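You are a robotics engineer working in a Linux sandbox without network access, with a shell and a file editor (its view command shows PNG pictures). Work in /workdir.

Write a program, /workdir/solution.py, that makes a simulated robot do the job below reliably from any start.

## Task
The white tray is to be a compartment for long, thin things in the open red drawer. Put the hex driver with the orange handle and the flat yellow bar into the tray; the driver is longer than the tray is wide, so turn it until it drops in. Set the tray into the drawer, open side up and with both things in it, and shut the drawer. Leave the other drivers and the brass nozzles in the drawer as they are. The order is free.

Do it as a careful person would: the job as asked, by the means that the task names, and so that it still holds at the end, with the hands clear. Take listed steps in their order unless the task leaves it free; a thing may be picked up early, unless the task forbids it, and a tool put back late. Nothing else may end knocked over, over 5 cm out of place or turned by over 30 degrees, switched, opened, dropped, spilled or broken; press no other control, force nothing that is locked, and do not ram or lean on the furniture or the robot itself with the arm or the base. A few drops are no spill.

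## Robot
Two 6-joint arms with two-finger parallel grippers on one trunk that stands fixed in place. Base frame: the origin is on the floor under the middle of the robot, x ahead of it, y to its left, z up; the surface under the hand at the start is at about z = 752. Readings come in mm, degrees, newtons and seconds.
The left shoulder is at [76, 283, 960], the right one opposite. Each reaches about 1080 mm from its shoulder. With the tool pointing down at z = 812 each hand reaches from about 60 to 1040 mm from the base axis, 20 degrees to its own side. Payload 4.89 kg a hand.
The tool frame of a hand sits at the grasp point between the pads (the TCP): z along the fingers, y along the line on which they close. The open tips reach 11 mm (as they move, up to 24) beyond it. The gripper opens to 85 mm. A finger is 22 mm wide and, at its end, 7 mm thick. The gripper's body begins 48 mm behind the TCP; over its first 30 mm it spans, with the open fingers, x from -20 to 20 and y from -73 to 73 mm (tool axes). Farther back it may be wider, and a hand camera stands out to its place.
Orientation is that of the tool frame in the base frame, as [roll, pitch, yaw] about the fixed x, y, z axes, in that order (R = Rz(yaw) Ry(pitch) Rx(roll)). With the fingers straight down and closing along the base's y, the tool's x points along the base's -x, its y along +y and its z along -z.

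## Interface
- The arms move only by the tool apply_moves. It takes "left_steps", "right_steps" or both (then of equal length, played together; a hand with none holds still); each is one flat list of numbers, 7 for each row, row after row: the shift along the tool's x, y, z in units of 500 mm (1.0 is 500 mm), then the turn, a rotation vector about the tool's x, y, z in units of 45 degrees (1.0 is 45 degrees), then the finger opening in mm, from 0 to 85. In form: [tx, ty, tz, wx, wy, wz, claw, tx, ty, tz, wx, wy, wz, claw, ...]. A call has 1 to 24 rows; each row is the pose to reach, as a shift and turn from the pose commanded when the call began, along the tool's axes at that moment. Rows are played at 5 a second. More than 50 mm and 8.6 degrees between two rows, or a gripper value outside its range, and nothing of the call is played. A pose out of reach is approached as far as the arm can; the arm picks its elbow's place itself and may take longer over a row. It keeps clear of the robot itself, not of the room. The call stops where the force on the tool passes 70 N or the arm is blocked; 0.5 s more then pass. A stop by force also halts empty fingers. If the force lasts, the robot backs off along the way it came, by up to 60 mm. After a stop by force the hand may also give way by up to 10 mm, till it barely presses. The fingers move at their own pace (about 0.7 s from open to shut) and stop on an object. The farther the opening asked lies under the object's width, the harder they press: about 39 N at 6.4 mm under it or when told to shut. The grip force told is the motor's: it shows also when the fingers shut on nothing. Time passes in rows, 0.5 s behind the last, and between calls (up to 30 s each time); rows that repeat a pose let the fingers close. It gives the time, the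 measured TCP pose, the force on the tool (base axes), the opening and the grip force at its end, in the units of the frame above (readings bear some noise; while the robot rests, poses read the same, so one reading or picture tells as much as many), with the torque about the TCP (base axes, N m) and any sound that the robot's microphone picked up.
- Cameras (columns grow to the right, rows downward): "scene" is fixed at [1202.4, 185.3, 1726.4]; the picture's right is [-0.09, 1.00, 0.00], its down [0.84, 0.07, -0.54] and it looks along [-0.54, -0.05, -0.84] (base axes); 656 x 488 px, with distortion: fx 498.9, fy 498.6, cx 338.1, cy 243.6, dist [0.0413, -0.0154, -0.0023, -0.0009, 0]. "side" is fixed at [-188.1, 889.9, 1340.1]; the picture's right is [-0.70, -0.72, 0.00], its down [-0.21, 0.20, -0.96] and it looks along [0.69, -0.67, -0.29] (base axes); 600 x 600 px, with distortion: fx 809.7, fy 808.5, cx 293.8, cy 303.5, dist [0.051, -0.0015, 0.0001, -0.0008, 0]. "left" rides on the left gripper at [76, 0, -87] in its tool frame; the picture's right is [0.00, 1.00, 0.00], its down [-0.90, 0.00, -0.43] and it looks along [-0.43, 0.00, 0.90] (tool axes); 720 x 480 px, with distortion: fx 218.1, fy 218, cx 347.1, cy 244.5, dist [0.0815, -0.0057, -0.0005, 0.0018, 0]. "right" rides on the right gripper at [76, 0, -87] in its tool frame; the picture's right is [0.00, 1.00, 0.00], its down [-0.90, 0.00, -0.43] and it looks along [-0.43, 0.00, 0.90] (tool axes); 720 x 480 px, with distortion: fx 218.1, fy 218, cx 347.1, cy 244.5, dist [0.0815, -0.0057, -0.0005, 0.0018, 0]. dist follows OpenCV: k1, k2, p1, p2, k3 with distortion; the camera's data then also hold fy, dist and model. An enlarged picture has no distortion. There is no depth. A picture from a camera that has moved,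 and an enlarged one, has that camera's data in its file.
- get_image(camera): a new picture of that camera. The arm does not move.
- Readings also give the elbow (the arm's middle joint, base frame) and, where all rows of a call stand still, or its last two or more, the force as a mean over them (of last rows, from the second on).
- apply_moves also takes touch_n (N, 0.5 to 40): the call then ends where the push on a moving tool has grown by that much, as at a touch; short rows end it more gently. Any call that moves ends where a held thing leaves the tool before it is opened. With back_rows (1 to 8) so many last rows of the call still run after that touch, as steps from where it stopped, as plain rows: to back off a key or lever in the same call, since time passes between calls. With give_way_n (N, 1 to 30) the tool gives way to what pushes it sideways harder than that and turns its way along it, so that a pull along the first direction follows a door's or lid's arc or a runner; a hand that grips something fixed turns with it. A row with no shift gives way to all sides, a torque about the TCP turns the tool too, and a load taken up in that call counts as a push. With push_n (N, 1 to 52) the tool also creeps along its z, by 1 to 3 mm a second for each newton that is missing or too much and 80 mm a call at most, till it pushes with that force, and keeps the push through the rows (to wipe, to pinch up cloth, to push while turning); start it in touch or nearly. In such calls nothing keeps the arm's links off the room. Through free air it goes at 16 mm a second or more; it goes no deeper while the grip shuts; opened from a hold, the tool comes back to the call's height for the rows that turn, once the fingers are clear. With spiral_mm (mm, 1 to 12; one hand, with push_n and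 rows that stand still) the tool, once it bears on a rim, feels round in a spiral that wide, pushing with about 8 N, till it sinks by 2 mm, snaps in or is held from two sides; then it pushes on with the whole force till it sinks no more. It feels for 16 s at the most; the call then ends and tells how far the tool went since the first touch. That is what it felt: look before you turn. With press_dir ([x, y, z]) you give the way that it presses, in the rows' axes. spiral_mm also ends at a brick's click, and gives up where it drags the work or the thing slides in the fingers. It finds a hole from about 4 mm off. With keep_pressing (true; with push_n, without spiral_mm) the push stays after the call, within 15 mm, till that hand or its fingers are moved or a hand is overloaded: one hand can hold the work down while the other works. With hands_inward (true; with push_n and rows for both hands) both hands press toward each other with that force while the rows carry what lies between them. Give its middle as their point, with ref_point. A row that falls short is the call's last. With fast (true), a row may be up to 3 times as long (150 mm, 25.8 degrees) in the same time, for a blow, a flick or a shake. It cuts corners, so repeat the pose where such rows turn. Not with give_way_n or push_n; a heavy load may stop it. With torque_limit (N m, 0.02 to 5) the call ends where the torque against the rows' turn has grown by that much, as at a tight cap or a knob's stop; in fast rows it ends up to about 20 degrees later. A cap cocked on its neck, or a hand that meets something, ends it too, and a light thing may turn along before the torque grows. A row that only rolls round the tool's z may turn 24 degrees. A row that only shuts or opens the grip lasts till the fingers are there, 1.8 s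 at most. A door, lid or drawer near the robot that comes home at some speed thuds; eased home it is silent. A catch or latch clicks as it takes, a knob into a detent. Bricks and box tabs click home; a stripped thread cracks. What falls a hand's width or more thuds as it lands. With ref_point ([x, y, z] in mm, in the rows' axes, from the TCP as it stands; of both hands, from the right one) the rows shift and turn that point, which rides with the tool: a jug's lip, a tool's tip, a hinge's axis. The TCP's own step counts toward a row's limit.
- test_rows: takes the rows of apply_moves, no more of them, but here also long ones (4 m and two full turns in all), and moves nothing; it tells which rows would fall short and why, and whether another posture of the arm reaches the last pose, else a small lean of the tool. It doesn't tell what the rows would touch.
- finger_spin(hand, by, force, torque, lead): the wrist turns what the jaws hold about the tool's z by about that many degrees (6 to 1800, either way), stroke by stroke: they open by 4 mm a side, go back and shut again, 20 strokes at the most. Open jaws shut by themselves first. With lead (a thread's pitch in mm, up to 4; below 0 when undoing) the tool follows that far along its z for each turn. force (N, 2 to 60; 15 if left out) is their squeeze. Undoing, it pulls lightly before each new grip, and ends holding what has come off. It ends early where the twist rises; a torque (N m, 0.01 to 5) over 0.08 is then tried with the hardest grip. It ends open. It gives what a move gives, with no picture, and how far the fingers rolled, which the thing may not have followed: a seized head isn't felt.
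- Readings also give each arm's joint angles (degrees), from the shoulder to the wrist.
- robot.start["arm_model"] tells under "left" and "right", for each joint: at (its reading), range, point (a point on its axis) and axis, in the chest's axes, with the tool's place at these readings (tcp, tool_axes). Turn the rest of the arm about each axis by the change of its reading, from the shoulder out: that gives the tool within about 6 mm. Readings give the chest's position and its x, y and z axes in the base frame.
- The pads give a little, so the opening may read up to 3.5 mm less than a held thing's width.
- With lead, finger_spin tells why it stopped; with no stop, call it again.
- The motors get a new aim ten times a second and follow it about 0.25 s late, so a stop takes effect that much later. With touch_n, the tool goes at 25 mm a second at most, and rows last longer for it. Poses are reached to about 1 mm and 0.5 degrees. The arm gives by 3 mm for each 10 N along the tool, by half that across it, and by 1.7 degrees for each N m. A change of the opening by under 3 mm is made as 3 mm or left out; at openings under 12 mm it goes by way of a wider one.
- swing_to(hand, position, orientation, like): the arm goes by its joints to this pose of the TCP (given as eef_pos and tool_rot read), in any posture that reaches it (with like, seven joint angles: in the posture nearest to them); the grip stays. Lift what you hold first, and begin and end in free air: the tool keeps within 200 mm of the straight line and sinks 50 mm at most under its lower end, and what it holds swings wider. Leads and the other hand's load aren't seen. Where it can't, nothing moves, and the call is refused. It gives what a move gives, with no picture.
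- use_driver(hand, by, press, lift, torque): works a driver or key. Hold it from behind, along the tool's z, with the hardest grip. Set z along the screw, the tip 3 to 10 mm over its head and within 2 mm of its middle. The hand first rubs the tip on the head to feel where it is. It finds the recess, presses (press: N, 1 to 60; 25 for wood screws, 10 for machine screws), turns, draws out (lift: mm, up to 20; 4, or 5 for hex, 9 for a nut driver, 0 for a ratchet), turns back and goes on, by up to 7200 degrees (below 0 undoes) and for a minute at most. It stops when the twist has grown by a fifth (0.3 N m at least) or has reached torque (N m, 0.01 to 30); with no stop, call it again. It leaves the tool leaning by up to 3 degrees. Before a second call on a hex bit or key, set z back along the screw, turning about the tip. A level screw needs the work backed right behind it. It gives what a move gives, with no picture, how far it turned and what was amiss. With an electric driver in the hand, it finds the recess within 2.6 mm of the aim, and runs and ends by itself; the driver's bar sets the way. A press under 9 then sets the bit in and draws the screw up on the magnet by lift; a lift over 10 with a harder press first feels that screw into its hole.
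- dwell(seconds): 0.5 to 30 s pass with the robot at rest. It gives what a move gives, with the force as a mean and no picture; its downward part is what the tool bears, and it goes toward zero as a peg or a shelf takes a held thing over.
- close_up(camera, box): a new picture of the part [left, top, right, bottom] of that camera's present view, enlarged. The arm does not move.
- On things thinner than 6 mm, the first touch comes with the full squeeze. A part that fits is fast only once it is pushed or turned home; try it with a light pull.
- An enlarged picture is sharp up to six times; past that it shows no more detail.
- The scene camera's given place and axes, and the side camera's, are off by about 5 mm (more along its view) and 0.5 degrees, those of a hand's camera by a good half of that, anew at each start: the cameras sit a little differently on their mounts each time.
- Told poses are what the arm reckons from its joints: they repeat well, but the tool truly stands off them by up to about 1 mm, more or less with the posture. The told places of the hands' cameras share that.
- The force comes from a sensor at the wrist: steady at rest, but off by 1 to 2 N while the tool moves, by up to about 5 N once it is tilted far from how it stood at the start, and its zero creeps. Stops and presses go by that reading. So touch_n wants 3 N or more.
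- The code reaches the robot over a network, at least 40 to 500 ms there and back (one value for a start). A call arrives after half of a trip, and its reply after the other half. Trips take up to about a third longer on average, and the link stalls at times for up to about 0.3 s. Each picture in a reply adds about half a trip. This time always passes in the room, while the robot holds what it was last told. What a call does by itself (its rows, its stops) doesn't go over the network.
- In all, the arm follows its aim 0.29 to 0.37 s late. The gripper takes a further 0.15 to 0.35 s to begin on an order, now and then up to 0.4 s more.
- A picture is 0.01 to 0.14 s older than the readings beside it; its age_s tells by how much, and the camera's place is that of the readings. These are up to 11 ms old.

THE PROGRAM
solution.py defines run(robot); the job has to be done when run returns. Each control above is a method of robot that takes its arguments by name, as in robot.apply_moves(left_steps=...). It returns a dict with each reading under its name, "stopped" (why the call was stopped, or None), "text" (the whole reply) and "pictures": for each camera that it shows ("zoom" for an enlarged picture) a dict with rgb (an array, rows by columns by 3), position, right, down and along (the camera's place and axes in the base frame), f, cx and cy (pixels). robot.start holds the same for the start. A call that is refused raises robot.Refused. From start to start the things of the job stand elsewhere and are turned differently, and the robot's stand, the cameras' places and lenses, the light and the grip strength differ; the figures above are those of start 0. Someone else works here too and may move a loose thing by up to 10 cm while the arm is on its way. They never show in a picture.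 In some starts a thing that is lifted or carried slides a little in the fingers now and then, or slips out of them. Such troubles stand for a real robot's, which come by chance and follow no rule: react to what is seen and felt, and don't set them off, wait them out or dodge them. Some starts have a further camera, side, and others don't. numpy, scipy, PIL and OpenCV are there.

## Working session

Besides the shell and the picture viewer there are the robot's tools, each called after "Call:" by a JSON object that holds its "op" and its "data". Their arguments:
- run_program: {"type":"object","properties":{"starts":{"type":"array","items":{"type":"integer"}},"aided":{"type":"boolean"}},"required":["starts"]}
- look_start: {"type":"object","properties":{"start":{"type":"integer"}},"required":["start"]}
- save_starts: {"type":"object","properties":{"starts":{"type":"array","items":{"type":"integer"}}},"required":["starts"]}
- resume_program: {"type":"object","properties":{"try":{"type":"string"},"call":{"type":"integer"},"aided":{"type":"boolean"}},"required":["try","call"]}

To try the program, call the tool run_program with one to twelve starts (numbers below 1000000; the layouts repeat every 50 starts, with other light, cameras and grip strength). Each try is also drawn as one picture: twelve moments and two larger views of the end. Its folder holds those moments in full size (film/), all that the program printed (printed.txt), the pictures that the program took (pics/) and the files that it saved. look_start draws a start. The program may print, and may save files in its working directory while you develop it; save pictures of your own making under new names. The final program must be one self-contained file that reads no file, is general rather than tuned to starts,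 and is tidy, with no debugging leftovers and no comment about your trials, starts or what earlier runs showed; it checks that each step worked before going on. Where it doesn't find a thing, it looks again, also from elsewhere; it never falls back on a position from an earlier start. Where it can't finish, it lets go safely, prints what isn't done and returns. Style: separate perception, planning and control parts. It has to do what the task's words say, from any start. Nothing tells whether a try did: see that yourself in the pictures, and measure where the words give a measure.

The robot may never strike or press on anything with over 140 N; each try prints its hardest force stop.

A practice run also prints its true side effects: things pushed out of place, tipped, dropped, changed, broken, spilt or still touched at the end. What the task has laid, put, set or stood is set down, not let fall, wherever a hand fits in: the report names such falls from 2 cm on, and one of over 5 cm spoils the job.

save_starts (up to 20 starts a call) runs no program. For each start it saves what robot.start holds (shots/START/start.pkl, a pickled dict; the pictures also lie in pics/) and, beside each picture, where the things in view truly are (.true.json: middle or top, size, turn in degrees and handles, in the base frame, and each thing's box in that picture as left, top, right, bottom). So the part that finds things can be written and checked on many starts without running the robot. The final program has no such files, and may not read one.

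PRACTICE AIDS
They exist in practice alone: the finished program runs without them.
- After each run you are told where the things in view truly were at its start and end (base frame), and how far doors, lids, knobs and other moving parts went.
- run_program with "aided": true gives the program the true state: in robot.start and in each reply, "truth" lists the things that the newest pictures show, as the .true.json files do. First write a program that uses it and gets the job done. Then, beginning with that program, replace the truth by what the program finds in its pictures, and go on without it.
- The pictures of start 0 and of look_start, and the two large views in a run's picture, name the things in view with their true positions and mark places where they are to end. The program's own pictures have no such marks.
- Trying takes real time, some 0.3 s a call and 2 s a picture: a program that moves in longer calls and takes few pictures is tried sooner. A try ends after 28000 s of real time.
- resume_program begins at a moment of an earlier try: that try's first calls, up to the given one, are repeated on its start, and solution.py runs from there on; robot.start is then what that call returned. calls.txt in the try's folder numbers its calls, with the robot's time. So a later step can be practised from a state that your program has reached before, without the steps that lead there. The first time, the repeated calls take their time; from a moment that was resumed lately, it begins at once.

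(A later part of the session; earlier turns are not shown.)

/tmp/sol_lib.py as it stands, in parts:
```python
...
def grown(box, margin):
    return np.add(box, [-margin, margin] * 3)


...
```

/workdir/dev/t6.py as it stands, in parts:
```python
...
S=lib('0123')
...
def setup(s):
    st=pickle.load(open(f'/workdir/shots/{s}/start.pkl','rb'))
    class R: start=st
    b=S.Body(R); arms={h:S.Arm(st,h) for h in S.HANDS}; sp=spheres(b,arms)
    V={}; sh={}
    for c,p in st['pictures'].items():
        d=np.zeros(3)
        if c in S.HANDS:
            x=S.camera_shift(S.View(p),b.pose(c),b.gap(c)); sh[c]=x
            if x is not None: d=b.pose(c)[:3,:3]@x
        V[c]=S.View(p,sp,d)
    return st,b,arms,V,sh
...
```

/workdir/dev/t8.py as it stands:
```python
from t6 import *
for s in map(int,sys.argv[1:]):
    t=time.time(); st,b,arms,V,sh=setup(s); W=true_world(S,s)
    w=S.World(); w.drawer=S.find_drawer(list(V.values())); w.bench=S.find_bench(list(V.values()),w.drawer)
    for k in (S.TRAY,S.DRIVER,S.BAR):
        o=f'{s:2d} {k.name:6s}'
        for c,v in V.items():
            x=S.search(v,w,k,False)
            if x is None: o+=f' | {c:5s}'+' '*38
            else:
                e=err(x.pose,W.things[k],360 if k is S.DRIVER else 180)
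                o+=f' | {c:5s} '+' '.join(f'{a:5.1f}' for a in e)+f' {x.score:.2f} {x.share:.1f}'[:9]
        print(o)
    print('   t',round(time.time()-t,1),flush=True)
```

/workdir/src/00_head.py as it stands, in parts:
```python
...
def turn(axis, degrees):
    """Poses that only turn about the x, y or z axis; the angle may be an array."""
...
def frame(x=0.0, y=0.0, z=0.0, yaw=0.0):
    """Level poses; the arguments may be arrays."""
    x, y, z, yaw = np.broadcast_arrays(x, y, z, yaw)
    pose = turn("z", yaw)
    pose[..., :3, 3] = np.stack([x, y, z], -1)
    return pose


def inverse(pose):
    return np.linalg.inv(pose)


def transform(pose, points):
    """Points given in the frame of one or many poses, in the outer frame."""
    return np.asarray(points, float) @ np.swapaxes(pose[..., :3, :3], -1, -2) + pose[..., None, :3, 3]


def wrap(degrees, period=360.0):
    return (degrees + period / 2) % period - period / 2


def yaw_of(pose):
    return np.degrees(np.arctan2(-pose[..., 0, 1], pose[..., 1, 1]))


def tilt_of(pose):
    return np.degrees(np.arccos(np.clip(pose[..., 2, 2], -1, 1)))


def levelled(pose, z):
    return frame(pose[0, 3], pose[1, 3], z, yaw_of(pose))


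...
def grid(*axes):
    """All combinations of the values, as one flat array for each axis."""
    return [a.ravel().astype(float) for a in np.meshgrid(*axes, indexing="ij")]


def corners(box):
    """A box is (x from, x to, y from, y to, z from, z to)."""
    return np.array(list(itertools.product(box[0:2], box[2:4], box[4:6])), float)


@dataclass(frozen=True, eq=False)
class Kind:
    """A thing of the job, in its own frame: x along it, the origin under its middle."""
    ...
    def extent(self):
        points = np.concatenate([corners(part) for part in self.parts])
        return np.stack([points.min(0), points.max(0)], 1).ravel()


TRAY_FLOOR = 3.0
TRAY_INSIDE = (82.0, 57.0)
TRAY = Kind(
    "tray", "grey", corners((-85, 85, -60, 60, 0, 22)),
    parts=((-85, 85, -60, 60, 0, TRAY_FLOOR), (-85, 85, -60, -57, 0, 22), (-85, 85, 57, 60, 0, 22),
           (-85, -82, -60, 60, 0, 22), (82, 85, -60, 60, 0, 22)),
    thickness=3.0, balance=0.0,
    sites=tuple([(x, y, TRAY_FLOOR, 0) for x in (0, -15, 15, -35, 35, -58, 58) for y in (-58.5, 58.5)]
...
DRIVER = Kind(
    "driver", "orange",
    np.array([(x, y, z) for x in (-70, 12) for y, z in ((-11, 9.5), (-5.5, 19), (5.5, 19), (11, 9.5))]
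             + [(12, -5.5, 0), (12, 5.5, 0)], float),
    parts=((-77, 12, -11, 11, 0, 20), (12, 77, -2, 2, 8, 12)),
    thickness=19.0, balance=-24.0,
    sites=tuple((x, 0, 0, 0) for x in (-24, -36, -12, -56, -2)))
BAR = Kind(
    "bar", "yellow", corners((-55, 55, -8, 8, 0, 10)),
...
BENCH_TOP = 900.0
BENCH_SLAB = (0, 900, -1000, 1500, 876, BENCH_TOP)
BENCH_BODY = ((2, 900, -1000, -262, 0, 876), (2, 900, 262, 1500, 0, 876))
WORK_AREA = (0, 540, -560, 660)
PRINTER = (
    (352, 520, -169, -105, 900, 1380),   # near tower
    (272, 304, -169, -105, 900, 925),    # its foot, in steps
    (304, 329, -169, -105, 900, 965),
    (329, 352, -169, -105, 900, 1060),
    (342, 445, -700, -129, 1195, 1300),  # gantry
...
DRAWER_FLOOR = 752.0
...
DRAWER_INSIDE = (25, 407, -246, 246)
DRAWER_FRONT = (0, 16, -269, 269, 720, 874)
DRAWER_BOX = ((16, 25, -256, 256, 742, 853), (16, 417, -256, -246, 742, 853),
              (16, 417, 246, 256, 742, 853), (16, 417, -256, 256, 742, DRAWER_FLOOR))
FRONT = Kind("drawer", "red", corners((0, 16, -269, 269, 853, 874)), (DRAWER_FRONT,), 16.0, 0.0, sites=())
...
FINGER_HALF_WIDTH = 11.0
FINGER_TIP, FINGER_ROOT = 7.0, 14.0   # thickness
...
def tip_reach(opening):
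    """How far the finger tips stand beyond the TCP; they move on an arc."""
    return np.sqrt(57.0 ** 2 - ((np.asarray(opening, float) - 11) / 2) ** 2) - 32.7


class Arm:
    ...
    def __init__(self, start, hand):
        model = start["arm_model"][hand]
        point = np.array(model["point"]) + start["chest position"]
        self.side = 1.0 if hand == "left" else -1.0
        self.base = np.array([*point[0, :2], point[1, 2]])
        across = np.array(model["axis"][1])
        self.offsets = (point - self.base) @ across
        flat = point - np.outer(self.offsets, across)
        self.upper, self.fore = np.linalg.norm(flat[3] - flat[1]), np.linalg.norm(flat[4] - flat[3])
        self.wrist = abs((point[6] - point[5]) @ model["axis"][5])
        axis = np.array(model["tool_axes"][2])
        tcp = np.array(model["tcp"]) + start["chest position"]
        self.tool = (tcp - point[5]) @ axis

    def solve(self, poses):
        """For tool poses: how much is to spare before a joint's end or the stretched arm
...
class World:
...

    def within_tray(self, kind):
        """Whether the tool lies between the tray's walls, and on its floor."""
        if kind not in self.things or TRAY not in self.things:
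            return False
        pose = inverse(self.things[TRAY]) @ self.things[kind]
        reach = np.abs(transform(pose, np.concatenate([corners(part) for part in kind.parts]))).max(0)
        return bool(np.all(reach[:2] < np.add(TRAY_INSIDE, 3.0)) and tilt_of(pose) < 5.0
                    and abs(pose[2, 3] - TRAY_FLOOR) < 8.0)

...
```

```bash
cd /workdir; cat > src/10_see.py <<'E'
# ======================================================================================
# Perception: pictures
# ======================================================================================

CLOSE_RANGE = 300.0   # from nearer than this, one picture tells a thing's height and tilt


def ramp(values, low, high):
    return np.clip((values - low) / (high - low), 0, 1)


def colour_maps(rgb):
    """For each colour, how much of it every pixel shows, from 0 to 1."""
    rgb = cv2.GaussianBlur(np.float32(rgb), (0, 0), 0.7)
    hue = cv2.cvtColor(rgb, cv2.COLOR_RGB2HSV)[..., 0]
    high, low = rgb.max(2), rgb.min(2)
    vivid, warmth = (high - low) / (high + 12), (rgb[..., 0] - rgb[..., 2]) / (high + 12)

    def hues(first, last):
        return ramp(np.abs(wrap(hue - (first + last) / 2)), (last - first) / 2 + 2, (last - first) / 2 - 2)

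    woody = hues(16, 70) * ramp(vivid, 0.6, 0.5) * ramp(high, 70, 100)
    samples = warmth[(woody > 0.5) & (warmth > 0.11)]
    wood_warmth = np.median(samples) if samples.size > 0.03 * warmth.size else 0.25
    warm = ramp(warmth, 0.15 * wood_warmth, 0.8 * wood_warmth)
    return {"orange": hues(17, 46) * ramp(vivid, 0.40, 0.68),
            "yellow": hues(41, 72) * ramp(vivid, 0.40, 0.62),
            "red": hues(-20, 18) * ramp(vivid, 0.40, 0.70),
            "vivid": ramp(vivid, 0.25, 0.50) * ramp(high, 25, 45),
            "wood": woody * warm,
            "grey": (1 - warm) * ramp(vivid, 0.35, 0.2) * ramp(high, 60, 90),
            "white": low / 255,
            "dark": 1 - high / 255}


class Camera:
    """Where a picture was taken from, and its lens."""

    def __init__(self, picture):
        self.pose = frame(*picture["position"])
        axes = np.transpose([picture["right"], picture["down"], picture["along"]])
        self.pose[:3, :3] = Rotation.from_matrix(axes).as_matrix()
        self.focal = np.array([picture["f"], picture.get("fy", picture["f"])])
        self.centre = np.array([picture["cx"], picture["cy"]])
        self.distortion = picture.get("dist", (0.0,) * 5)
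        self.size = np.array(picture["rgb"].shape[1::-1])

    @property
    def position(self):
        return self.pose[:3, 3]

    def project(self, points):
        """Pixels; those of points far off to the side or behind lie well outside the picture."""
        x, y, depth = np.moveaxis((points - self.position) @ self.pose[:3, :3], -1, 0)
        depth = np.maximum(depth, np.hypot(x, y) / 2.4 + 1e-6)
        x, y = x / depth, y / depth
        (k1, k2, p1, p2, k3), square = self.distortion, x * x + y * y
        gain = 1 + square * (k1 + square * (k2 + square * k3))
        return self.centre + self.focal * np.stack([x * gain + 2 * p1 * x * y + p2 * (square + 2 * x * x),
                                                    y * gain + 2 * p2 * x * y + p1 * (square + 2 * y * y)], -1)

    def grain(self, points):
        """The mm that a pixel spans at each point."""
        return np.abs((points - self.position) @ self.pose[:3, 2]) / self.focal[0]

    def box_around(self, points):
        """The part of the picture, of the picture's own shape, that holds the points."""
        pixels = np.clip(self.project(points), 0, self.size)
        half = self.size / 2 * np.clip(np.max(np.ptp(pixels, axis=0) / self.size), 0.2, 1.0)
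        middle = np.clip((pixels.min(0) + pixels.max(0)) / 2, half, self.size - half)
        return [int(value) for value in (*(middle - half), *(middle + half))]


class View(Camera):
    """A picture with its camera, and the spheres of the robot that may stand in its way."""

    def __init__(self, picture):
        super().__init__(picture)
        self.maps = colour_maps(picture["rgb"])
        self.spheres = ()

    def sample(self, colour, pixels):
        values = cv2.remap(self.maps[colour], np.float32(pixels).reshape(-1, *pixels.shape[-2:]), None,
                           cv2.INTER_LINEAR, borderMode=cv2.BORDER_REPLICATE)
        return values.reshape(pixels.shape[:-1])

    def shown(self, colour, points):
        return self.sample(colour, self.project(points))

    def sees(self, points, boxes=()):
        """Whether points are in the picture, and not behind the robot or one of the boxes."""
        pixels = self.project(points)
        seen = np.all((pixels > 2) & (pixels < self.size - 3), -1)
        rays = np.float32(points[seen] - self.position)
        lengths = np.linalg.norm(rays, axis=1)
        free = np.ones(len(rays), bool)
        for centre, radius in self.spheres:
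            centre = np.float32(centre - self.position)
            if centre @ centre > (radius + 12) ** 2:
                along = rays @ centre / lengths
                nearest = np.clip(along, 0, lengths)
                free &= centre @ centre - nearest * (2 * along - nearest) > (radius + 1.5) ** 2
        for pose, box in boxes:
            origin = transform(inverse(pose), [self.position])[0]
            local = rays @ np.float32(pose[:3, :3]) + 1e-6
            first, second = (np.float32(np.subtract(box[side::2], origin)) / local for side in (0, 1))
            enter, leave = np.minimum(first, second).max(1), np.maximum(first, second).min(1)
            free &= np.maximum(enter, 0) >= np.minimum(leave, 1 - 3 / lengths)
        seen[seen] = free
        return seen


def screens(world, without=(), margin=0.0):
    """The boxes that may hide something from a camera."""
    boxes = [(world.bench, grown(box, 4)) for box in PRINTER] + [(world.bench, BENCH_SLAB)]
    boxes += [(world.drawer, box) for box in (DRAWER_FRONT, *DRAWER_BOX[:3])]
    boxes += [(pose, box) for kind, pose in world.things.items() if kind not in without
              for box in kind.parts if box != TRAY.parts[0]]
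    return [(pose, grown(box, margin)) for pose, box in boxes]


# ======================================================================================
# Perception: fitting edges
# ======================================================================================

@dataclass
class Edges:
    """Points on the edges of a convex part, in its frame.  They show as the end of a colour
    or, with `ridge`, as a bright line of that width."""
    points: np.ndarray
    tangents: np.ndarray
    faces: np.ndarray     # the normals of the two faces that meet there
    middles: np.ndarray   # a point inside the part
    colour: str
    ridge: float = 0.0

    @classmethod
    def of_hulls(cls, colour, *outlines, spacing=3.0):
        rows = []
        for outline in outlines:
            hull = ConvexHull(outline)
            for face, other in zip(np.repeat(range(len(hull.simplices)), 3), hull.neighbors.ravel()):
                normals = hull.equations[[face, other], :3]
                if face < other and normals[0] @ normals[1] < 0.999:
                    a, b = outline[np.intersect1d(hull.simplices[face], hull.simplices[other])]
                    length = np.linalg.norm(b - a)
                    shares = np.linspace(0, 1, int(np.clip(length / spacing, 5, 40)) + 2)[1:-1]
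                    rows += [(a + (b - a) * share, (b - a) / length, normals, outline.mean(0)) for share in shares]
        return cls(*(np.array(column) for column in zip(*rows)), colour)

    def part(self, keep):
        return Edges(self.points[keep], self.tangents[keep], self.faces[keep], self.middles[keep],
                     self.colour, self.ridge)


def rim_edges():
    """The tray's rim, which still shows where the ground is as grey as the tray."""
    edges = Edges.of_hulls("white", corners(grown(TRAY.extent, -TRAY.thickness / 2)) + [0, 0, TRAY.thickness / 2])
    return replace(edges.part(edges.points[:, 2] > TRAY.extent[5] - 0.1), ridge=TRAY.thickness)


def handle_edges(roll=0.0):
    """The driver's handle, rolled about its axis; the black cap covers its rear face."""
    axis = frame(z=DRIVER.thickness / 2)
    edges = Edges.of_hulls(DRIVER.colour, transform(axis @ turn("x", roll) @ inverse(axis), DRIVER.outline))
    edges.faces[edges.faces[..., 0] < -0.99] = 0
    return edges


def front_edges():
    """The part of the drawer's front that stands above its box; outside, the red goes on."""
    edges = Edges.of_hulls(FRONT.colour, FRONT.outline)
    return edges.part(np.any(edges.points[:, ::2] > FRONT.outline.min(0)[::2] + [15, 0.1], 1))


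EDGES = {TRAY: [Edges.of_hulls(TRAY.colour, TRAY.outline), rim_edges()], DRIVER: [handle_edges()],
         BAR: [Edges.of_hulls(BAR.colour, BAR.outline)], FRONT: [front_edges()]}
HELD_EDGES = {**EDGES, DRIVER: [handle_edges(30)]}   # the pads roll the handle onto its flats


@dataclass
class Sighting:
    pose: np.ndarray
    score: float = 0.0       # the share of the edges in sight that lie where they should
    share: float = 0.0       # the share of its outline that is in sight
    spread: float = np.inf   # how unsure its place is


def outline_in_sight(view, edges, pose, boxes):
    """The edges that bound the thing in this view and are not hidden, and their share."""
    points = transform(pose, edges.points)
    facing = np.einsum("nfi,ni->nf", edges.faces @ pose[:3, :3].T, view.position - points) > 0
    bounding = (facing[:, 0] != facing[:, 1]) | bool(edges.ridge)
    seen = bounding & view.sees(points, boxes)
    return edges.part(seen), seen.sum() / max(bounding.sum(), 1)


def find_edges(view, edges, pose, reach):
    """For each edge point: the normal in the picture, how many pixels along it the edge
    was found (NaN if not), and the mm that a pixel spans there."""
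    points = transform(pose, edges.points)
    pixels, grain = view.project(points), view.grain(points)
    along = view.project(points + edges.tangents @ pose[:3, :3].T) - pixels
    normals = along[:, ::-1] * [1, -1] / (np.linalg.norm(along, axis=1, keepdims=True) + 1e-9)
    inward = view.project(points + 0.1 * (transform(pose, edges.middles) - points)) - pixels
    normals *= -np.sign(np.sum(normals * inward, 1))[:, None]
    shares = np.linspace(-1, 1, 41)
    span = np.maximum(reach / grain, 3.0)[:, None]

    def profile(lead):
        return view.sample(edges.colour, pixels[:, None] + (shares * span + lead)[..., None] * normals[:, None])

    if edges.ridge:
        half = (edges.ridge / 2 / grain)[:, None]
        middle = (profile(-half / 2) + profile(half / 2)) / 2
        response = 4 * np.sqrt(np.maximum(middle - profile(-half - 2), 0) * np.maximum(middle - profile(half + 2), 0))
    else:
        step = np.maximum(span / 16, 1.3)
        response = profile(-step) - profile(step)
    best = np.argmax(response * np.exp(-0.7 * shares ** 2), 1)
    peak = response[np.arange(len(best)), best]
    weights = np.maximum(response - 0.6 * peak[:, None], 0) * (np.abs(np.arange(len(shares)) - best[:, None]) <= 7)
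    offsets = span[:, 0] * (weights @ shares) / (weights.sum(1) + 1e-9)
    return normals, np.where(peak > 0.16, offsets, np.nan), grain


def nudged(pose, change):
    """The pose after a shift (mm) and a turn (degrees) in its own frame."""
    step = frame(*change[:3])
    step[:3, :3] = Rotation.from_rotvec(change[3:], degrees=True).as_matrix()
    return pose @ step


def fit_edges(view, edges, guess, leeway, boxes=(), farthest=12.0):
    """Move a pose until its edges lie on those of the picture.  `leeway` tells how far
    it may be expected to shift and turn along each of its own axes."""
    free = np.flatnonzero(leeway)
    change, stiffness = np.zeros(6), np.diag(1 / np.square(np.take(leeway, free)))
    for reach in (farthest, *np.geomspace(farthest, 2.5, 6), 2.5):
        pose = nudged(guess, change)
        outline, share = outline_in_sight(view, edges, pose, boxes)
        if len(outline.points) < 12:
            return Sighting(guess)
        normals, offsets, grain = find_edges(view, outline, pose, reach)
        found = np.isfinite(offsets)
        if found.sum() < 10:
            return Sighting(guess)
        points, normals, offsets, grain = (values[found] for values in (outline.points, normals, offsets, grain))
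        pixels = view.project(transform(pose, points))
        moved_by = [view.project(transform(nudged(guess, change + 0.1 * np.eye(6)[axis]), points)) for axis in free]
        slopes = np.sum((moved_by - pixels) * normals, 2).T / 0.1
        noise, step = np.hypot(1.0, 0.7 / grain), np.zeros(len(free))
        for tolerance in np.geomspace(reach, max(reach / 5, 0.6), 5):
            misses = (offsets - slopes @ step) / np.hypot(0.8, tolerance / grain)
            weighted = slopes.T / (noise * (1 + misses ** 2)) ** 2
            information = weighted @ slopes + stiffness
            step = np.linalg.solve(information, weighted @ offsets - stiffness @ change[free])
        change[free] += step
    spread = np.linalg.eigvalsh(information[np.ix_(free < 2, free < 2)]).min() ** -0.5
    return Sighting(nudged(guess, change), np.sum(np.abs(misses) < 1.5) / len(found), share, spread)


def track(view, choices, guess, boxes, leeway=(15, 15, 0, 0, 0, 10), farthest=12.0):
    """The best fit of any of the sets of edges near a pose; None if it is not clearly there."""
    fits = [fit_edges(view, edges, guess, leeway, boxes, farthest) for edges in choices]
    return max((seen for seen in fits if seen.score > 0.6 and seen.spread < 2),
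               key=lambda seen: seen.score, default=None)


def camera_shift(view, tool, opening):
    """How far a hand's camera truly sits from its told place, in the tool's frame, judged
    by where it sees the open fingers; None if they do not show clearly."""
    half, tip = opening / 2, float(tip_reach(opening))
    pads = [corners((-FINGER_HALF_WIDTH, FINGER_HALF_WIDTH, side * half, side * (half + FINGER_TIP), tip - 28, tip))
            for side in (-1, 1)]
    edges = Edges.of_hulls("dark", *pads, spacing=1.5)
    edges = edges.part((np.abs(edges.points[:, 1]) < half + 0.1) | (edges.points[:, 2] > tip - 0.1))
    fits = [fit_edges(view, edges, tool @ frame(x), (9, 9, 9, 0, 0, 0)) for x in (0, -6, 6)]
    seen = max(fits, key=lambda seen: seen.score)
    return -(inverse(tool) @ seen.pose)[:3, 3] if seen.score > 0.8 else None


def driver_way(view, pose, boxes):
    """Above 0 if the driver's black cap and its shaft show at the ends where the pose has
    them, and below 0 if they show the other way round."""
    cap = np.stack(grid((-72, -75, -78), (-5, 0, 5), (9, 16)), 1)
    shaft = np.stack(grid(np.arange(24, 71, 5), np.arange(-9, 10), (9.5,)), 1).reshape(10, -1, 3)
    evidence = []
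    for way in (pose, pose @ OTHER_WAY):
        points = transform(way, cap)
        dark = np.quantile(view.shown("dark", points), 0.8) if view.sees(points, boxes).mean() > 0.7 else 0.4
        points = transform(way, shaft)
        rows = view.sees(points, boxes).all(1)
        across = np.median((2 * view.shown("dark", points) + view.shown("grey", points))[rows], 0) if rows.sum() > 2 else None
        evidence.append(dark + (0.15 if across is None else min(across[4:-4].max() - across[[0, -1]].max(), 0.4)))
    return evidence[0] - evidence[1]


def settle(view, world, kind, guess, known_way=True):
    """Fit a thing that lies about near a pose.  It is taken to lie flat unless it clearly does not."""
    boxes = screens(world, without=(kind,))
    floor = BENCH_TOP if guess[2, 3] > BENCH_TOP - 30 else DRAWER_FLOOR
    near = np.linalg.norm(guess[:3, 3] - view.position) < CLOSE_RANGE
    loose = np.multiply((15, 15, 8, 5 * (kind is TRAY), 8, 10), (1, 1, near, near, near, 1))
    seen = track(view, EDGES[kind], guess, boxes, loose)
    if seen and kind is DRIVER and driver_way(view, seen.pose, boxes) < (-0.25 if known_way else 0):
        seen = track(view, EDGES[kind], seen.pose @ OTHER_WAY, boxes, loose)
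    if not seen:
        return None
    if kind is not TRAY and world.over_tray(seen.pose):
        floor += TRAY_FLOOR
    if tilt_of(seen.pose) > 5 or seen.pose[2, 3] > floor + 9:
        return seen
    return track(view, EDGES[kind], levelled(seen.pose, floor), boxes, farthest=6.0)


def see_in_hand(view, kind, guess):
    """The pose of a thing that hangs from the fingers; None if it is not clearly there."""
    leeway = (10, 10, 4, 4, 4, 3) if kind is TRAY else (15, 1.5, 4, 0, 6, 1.5)
    fits = [track(view, HELD_EDGES[kind], guess @ frame(x), (), leeway) for x in (0, -16, 16)]
    seen = max(filter(None, fits), key=lambda seen: seen.score * seen.share, default=None)
    return None if seen is None else seen.pose


# ======================================================================================
# Perception: searching
# ======================================================================================

class Patch:
    """A level grid of points, on which a picture is laid out as if seen from above."""

    def __init__(self, pose, area, z, cell=2.5):
        self.pose, self.cell = pose @ frame(area[0], area[2], z), cell
        x, y = np.meshgrid(np.arange(0, area[1] - area[0], cell), np.arange(0, area[3] - area[2], cell))
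        self.points = transform(self.pose, np.stack([x, y, 0 * x], -1))

    def in_sight(self, view, boxes):
        coarse = view.sees(self.points[::2, ::2], boxes)
        return coarse.repeat(2, 0).repeat(2, 1)[:self.points.shape[0], :self.points.shape[1]]

    def place(self, column, row, yaw):
        return self.pose @ frame(column * self.cell, row * self.cell, 0, yaw)

    def blobs(self, mask, narrowest, floor):
        """The pose, half length and half width of each blob in a mask, without thin lines."""
        mask = cv2.morphologyEx(np.uint8(mask), cv2.MORPH_OPEN, np.ones((round(narrowest / self.cell),) * 2, np.uint8))
        for contour in cv2.findContours(mask, cv2.RETR_EXTERNAL, cv2.CHAIN_APPROX_SIMPLE)[0]:
            middle, sides, yaw = cv2.minAreaRect(contour)
            pose = levelled(self.place(*middle, yaw + 90 * (sides[0] < sides[1])), floor)
            yield pose, (max(sides) + 1) * self.cell / 2, (min(sides) + 1) * self.cell / 2


def stencil(half_size, yaw, cell, ridge):
    """Weights that answer with 1 to a turned rectangle of +1 among -1, or to its border."""
    count = int((np.hypot(*half_size) + 20) / cell)
    x, y = np.meshgrid(*[np.arange(-count, count + 1) * cell] * 2)
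    depth = (half_size - np.abs(transform(turn("z", -yaw), np.stack([x, y, 0 * x], -1))[..., :2])).min(-1)
    weights = (1 - (depth / 4) ** 2) * np.exp(-depth ** 2 / 32) if ridge else depth * np.exp(-depth ** 2 / 110)
    return np.float32(weights / np.where(weights > 0, 2 * weights[weights > 0].sum(), -2 * weights[weights < 0].sum()))


def rough_poses(patch, evidence, kind, yaws, ridge=False):
    """The few places on the patch where the evidence looks most like the thing's outline."""
    low, high = kind.outline.min(0)[:2], kind.outline.max(0)[:2]
    stencils = [stencil((high - low - ridge * kind.thickness) / 2, yaw, patch.cell, ridge) for yaw in yaws]
    answers = np.array([cv2.filter2D(np.float32(evidence), -1, weights, borderType=cv2.BORDER_CONSTANT)
                        for weights in stencils])
    best, poses = answers.max(0), []
    while len(poses) < 3 and best.max() > (0.08 if ridge else 0.2):
        row, column = np.unravel_index(np.argmax(best), best.shape)
        poses.append(patch.place(column, row, yaws[np.argmax(answers[:, row, column])]) @ frame(*-(low + high) / 2))
        cv2.circle(best, (int(column), int(row)), int(25 / patch.cell), 0.0, -1)
    return poses


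def search(view, world, kind):
    """Find a thing anywhere on the bench or in the drawer; None if the view does not show it."""
    sightings = []
    for pose, area, floor in ((world.bench, WORK_AREA, BENCH_TOP), (world.drawer, DRAWER_INSIDE, DRAWER_FLOOR)):
        ridge = kind is TRAY and floor == DRAWER_FLOOR
        patch = Patch(pose, grown(area, 20), floor + kind.extent[5] * (1.0 if ridge else 0.55), 1.5 if ridge else 2.5)
        shown = view.shown("white" if ridge else kind.colour, patch.points)
        if ridge:
            shown = ramp(cv2.morphologyEx(shown, cv2.MORPH_TOPHAT, np.ones((5, 5), np.uint8)), 0.02, 0.12)
        evidence = (2 * shown - 1) * patch.in_sight(view, screens(world, without=(kind,)))
        for guess in rough_poses(patch, evidence, kind, np.arange(0, 180, 3 if ridge else 6), ridge):
            if floor == DRAWER_FLOOR or (inverse(world.bench) @ guess)[0, 3] > -15:
                sightings.append(settle(view, world, kind, levelled(guess, floor), known_way=False))
    return max((seen for seen in sightings if seen and min(seen.score, seen.share) > 0.7),
               key=lambda seen: seen.score * seen.share, default=None)


def find_drawer(views):
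    """The pose of the open drawer, from its red front; None if no view shows it."""
    patch = Patch(frame(), (130, 640, -600, 600), DRAWER_FRONT[5], 4.0)
    evidence = np.mean([(2 * view.shown("red", patch.points) - 1) * patch.in_sight(view, ()) for view in views], 0)
    for guess in rough_poses(patch, evidence, FRONT, np.arange(-12, 13, 3)):
        fits = [track(view, EDGES[FRONT], levelled(guess, 0), (), farthest=28.0) for view in views]
        fits = [seen for seen in fits if seen]
        if fits:
            return frame(*np.average([(*seen.pose[:2, 3], 0, yaw_of(seen.pose)) for seen in fits], 0,
                                     [seen.spread ** -2 for seen in fits]))
    return None


def find_bench(views, drawer):
    """The bench's pose, from where its wood begins above the drawer; None if no view shows it."""
    x, y = np.meshgrid(np.arange(30.0, 440), np.arange(-200, 201, 20))
    total = np.zeros(x.shape[1])
    for view in views:
        behind = transform(inverse(drawer), [view.position])[0, 0] > x
        points = transform(drawer, np.stack([x, y, np.where(behind, BENCH_TOP, BENCH_SLAB[4])], -1))
        step = cv2.filter2D(view.shown("wood", points), -1, np.float32([np.sign(np.arange(-12, 13)) / 12]))
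        answer = np.mean(step * view.sees(points), 0)
        total += answer / view.grain(points).mean() * (answer.max() > 0.3)
    return drawer @ frame(x[0, np.argmax(total)]) if total.max() > 0 else None


def apart_from_things(patch, world):
    """Where on the patch none of the job's things lies."""
    apart = np.ones(patch.points.shape[:2], bool)
    for kind, pose in world.things.items():
        box, local = grown(kind.extent, 14), transform(inverse(pose), patch.points)
        apart &= ~np.all((local > box[::2]) & (local < box[1::2]), -1)
    return apart


def find_clutter(views, world):
    """Boxes around whatever else lies on the bench: where no view shows its wood."""
    patch = Patch(world.bench, np.add(WORK_AREA, (12, 0, 0, 0)), BENCH_TOP + 6)
    boxes = screens(world, margin=4.0)
    seen = np.array([patch.in_sight(view, boxes) for view in views])
    bare = np.array([view.shown("wood", patch.points) > 0.25 for view in views])
    taken = seen.any(0) & ~(seen & bare).any(0) & apart_from_things(patch, world)
    return [(pose, (-length, length, -width, width, 0, CLUTTER_HEIGHT))
            for pose, length, width in patch.blobs(taken, 14, BENCH_TOP)]


def find_contents(view, world):
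    """Boxes around the other drivers and the nozzles in the drawer."""
    patch = Patch(world.drawer, DRAWER_INSIDE, DRAWER_FLOOR + 10, 1.5)
    boxes = screens(world, margin=5.0)
    taken = (view.shown("vivid", patch.points) > 0.5) & patch.in_sight(view, boxes) & apart_from_things(patch, world)
    contents = []
    for pose, length, width in patch.blobs(taken, 4.5, DRAWER_FLOOR):
        if length > 30:
            pose = pose @ frame(-DRIVER.outline[:, 0].mean())
            contents.append((pose if driver_way(view, pose, boxes) > 0 else pose @ OTHER_WAY, DRIVER.extent))
        else:
            contents.append((pose, (-length, length, -width, width, 0, 22)))
    return contents


E
python3 - <<'E'
h=open('/workdir/src/00_head.py').read()
h=h.replace('''    np.array([(x, y, z) for x in (-70, 12) for y, z in ((-11, 9.5), (-5.5, 19), (5.5, 19), (11, 9.5))]
             + [(12, -5.5, 0), (12, 5.5, 0)], float),
''','''    np.array([(x, side * y, z) for x in (-70, 12) for side in (-1, 1) for y, z in ((5.5, 0), (11, 9.5), (5.5, 19))]),
''')
h=h.replace('''BAR = Kind(''','''OTHER_WAY = frame(2 * DRIVER.outline[:, 0].mean(), yaw=180)   # the driver end for end, its handle in place
BAR = Kind(''')
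h=h.replace('''@dataclass(frozen=True, eq=False)''','''def grown(box, margin):
    return np.add(box, [-margin, margin] * (len(box) // 2))


@dataclass(frozen=True, eq=False)''')
h=h.replace("WORK_AREA = (0, 540, -560, 660)\n","WORK_AREA = (0, 540, -560, 660)\nCLUTTER_HEIGHT = 30.0\n")
h=h.replace('''    def within_tray(self, kind):''','''    def over_tray(self, pose):
        if TRAY not in self.things:
            return False
        return bool(np.all(np.abs((inverse(self.things[TRAY]) @ pose)[:3, 3]) < (*TRAY_INSIDE, 60)))

    def within_tray(self, kind):''')
open('/workdir/src/00_head.py','w').write(h)
t=open('/workdir/dev/t6.py').read()
t=t.replace("V[c]=S.View(p,sp,d)","V[c]=S.View(p); V[c].spheres=list(zip(*sp)); V[c].pose[:3,3]+=d")
open('/workdir/dev/t6.py','w').write(t)
E
cd dev; sed -i 's/S.search(v,w,k,False)/S.search(v,w,k)/' t8.py;  python3 t8.py $(seq 0 14) > /tmp/a.txt & python3 t8.py $(seq 15 29) > /tmp/b.txt; wait; cat /tmp/a.txt /tmp/b.txt | grep driver | sed 's/   0.0 / /g; s/  */ /g'; tail -1 /tmp/a.txt; cat /tmp/a.txt /tmp/b.txt | grep -v driver | grep -E ' -?([3-9][0-9]|[0-9]{3})\.[0-9] '| sed 's/   0.0 / /g; s/  */ /g'
```

```text
 0 driver | scene 4.7 -6.4 -0.9 0.96 1.0 | right | left | side 0.9 -43.4 174.2 0.71 1.0
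 1 driver | scene 7.1 0.3 -0.5 0.83 1.0 | right | left 1.2 1.9 -0.6 0.86 1.0 | side 
 2 driver | scene -0.1 -3.3 0.5 0.94 1.0 | right | left -4.9 -0.6 -0.7 0.89 1.0 | side 
 3 driver | scene 3.8 -8.9 0.7 0.94 1.0 | right -6.5 -7.3 0.4 0.91 1.0 | left 0.8 -5.5 -3.2 0.81 1.0 | side 4.0 1.4 -0.1 0.87 1.0
 4 driver | scene | right -2.8 1.2 3.0 0.76 1.0 | left -1.6 0.1 1.1 0.92 1.0 | side -10.0 1.0 2.4 0.89 1.0
 5 driver | scene 2.8 -6.5 -0.0 0.92 1.0 | right | left 4.8 0.1 0.7 0.80 1.0 | side 
 6 driver | scene -5.0 -5.4 -0.3 0.95 1.0 | right -4.8 0.7 2.3 0.74 1.0 | left -5.2 -0.2 -0.1 0.87 1.0 | side 
 7 driver | scene -6.8 -1.5 -0.2 0.96 1.0 | right 0.9 -6.6 -0.7 0.94 1.0 | left | side 
 8 driver | scene -12.1 4.0 0.0 0.94 1.0 | right | left -0.2 1.3 -0.6 0.94 1.0 | side 
 9 driver | scene -1.8 0.4 -1.1 0.87 1.0 | right | left -3.3 0.2 -0.1 0.90 1.0 | side 1.3 1.4 0.1 0.90 1.0
10 driver | scene 6.6 5.7 1.6 0.99 1.0 | right | left -6.3 2.5 2.7 0.90 1.0 | side 
11 driver | scene -16.5 11.3 -0.2 0.89 1.0 | right | left | side 
12 driver | scene -3.0 0.7 1.1 0.86 1.0 | right | left | side 
13 driver | scene -6.1 -1.4 0.1 0.86 1.0 | right -9.0 -5.4 -0.7 0.86 1.0 | left | side 
14 driver | scene 6.0 -4.4 2.5 0.79 1.0 | right -3.1 2.6 0.4 0.83 1.0 | left -2.2 -2.4 0.9 0.90 1.0 | side 
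15 driver | scene 2.2 3.8 -3.1 0.80 1.0 | right | left 6.1 -1.4 -0.1 0.80 1.0 | side 57.2 2.1 174.2 0.88 1.0
16 driver | scene -20.3 2.4 0.1 0.95 1.0 | right -3.3 -14.0 0.6 0.83 1.0 | left -3.6 -4.7 0.5 0.82 1.0 | side 
17 driver | scene -1.6 6.1 0.6 0.88 1.0 | right | left -1.9 3.9 2.8 0.88 1.0 | side 
18 driver | scene -4.6 5.4 -1.5 0.79 1.0 | right | left | side 
19 driver | scene -13.7 6.5 0.1 0.98 1.0 | right -1.7 1.0 -0.3 0.71 0.8 | left | side 
20 driver | scene 2.4 -2.1 0.1 0.85 1.0 | right | left | side 
21 driver | scene 1.5 1.8 0.1 0.89 1.0 | right 2.5 7.3 -3.8 0.83 1.0 | left | side -16.9 -8.5 -5.9 0.76 1.0
22 driver | scene -9.1 -4.0 -0.3 0.94 1.0 | right | left -8.8 -1.0 0.3 0.82 1.0 | side -1.5 11.1 1.3 0.81 1.0
23 driver | scene -3.1 -0.1 0.3 0.94 1.0 | right -2.9 1.4 3.1 0.73 1.0 | left | side 
24 driver | scene 7.4 4.0 1.0 0.80 1.0 | right -3.3 -5.5 0.9 0.86 1.0 | left -4.4 -3.7 0.0 0.87 1.0 | side 
25 driver | scene 5.8 3.7 0.7 0.88 1.0 | right | left | side 
26 driver | scene -15.0 -4.8 -0.6 1.00 1.0 | right -1.0 -17.8 -0.9 0.78 0.8 | left | side 
27 driver | scene 14.4 -29.1 -0.0 0.86 1.0 | right -4.2 -10.7 -0.4 0.82 1.0 | left 4.1 1.7 -0.5 0.94 1.0 | side 
28 driver | scene -5.7 -9.9 -0.4 1.00 1.0 | right 1.2 -6.4 -1.3 0.89 1.0 | left -0.2 -1.1 2.0 0.93 1.0 | side -4.2 -14.6 -2.5 0.82 1.0
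29 driver | scene 3.5 -1.9 1.2 0.99 1.0 | right | left | side -17.0 13.2 8.2 0.82 1.0
   t 6.4
 1 bar | scene 8.1 -5.6 0.6 0.90 1.0 | right 0.9 0.3 -1.2 1.00 1.0 | left 5.1 -0.2 2.1 0.75 1.0 | side 21.6 -43.7 2.2 0.98 1.0
```

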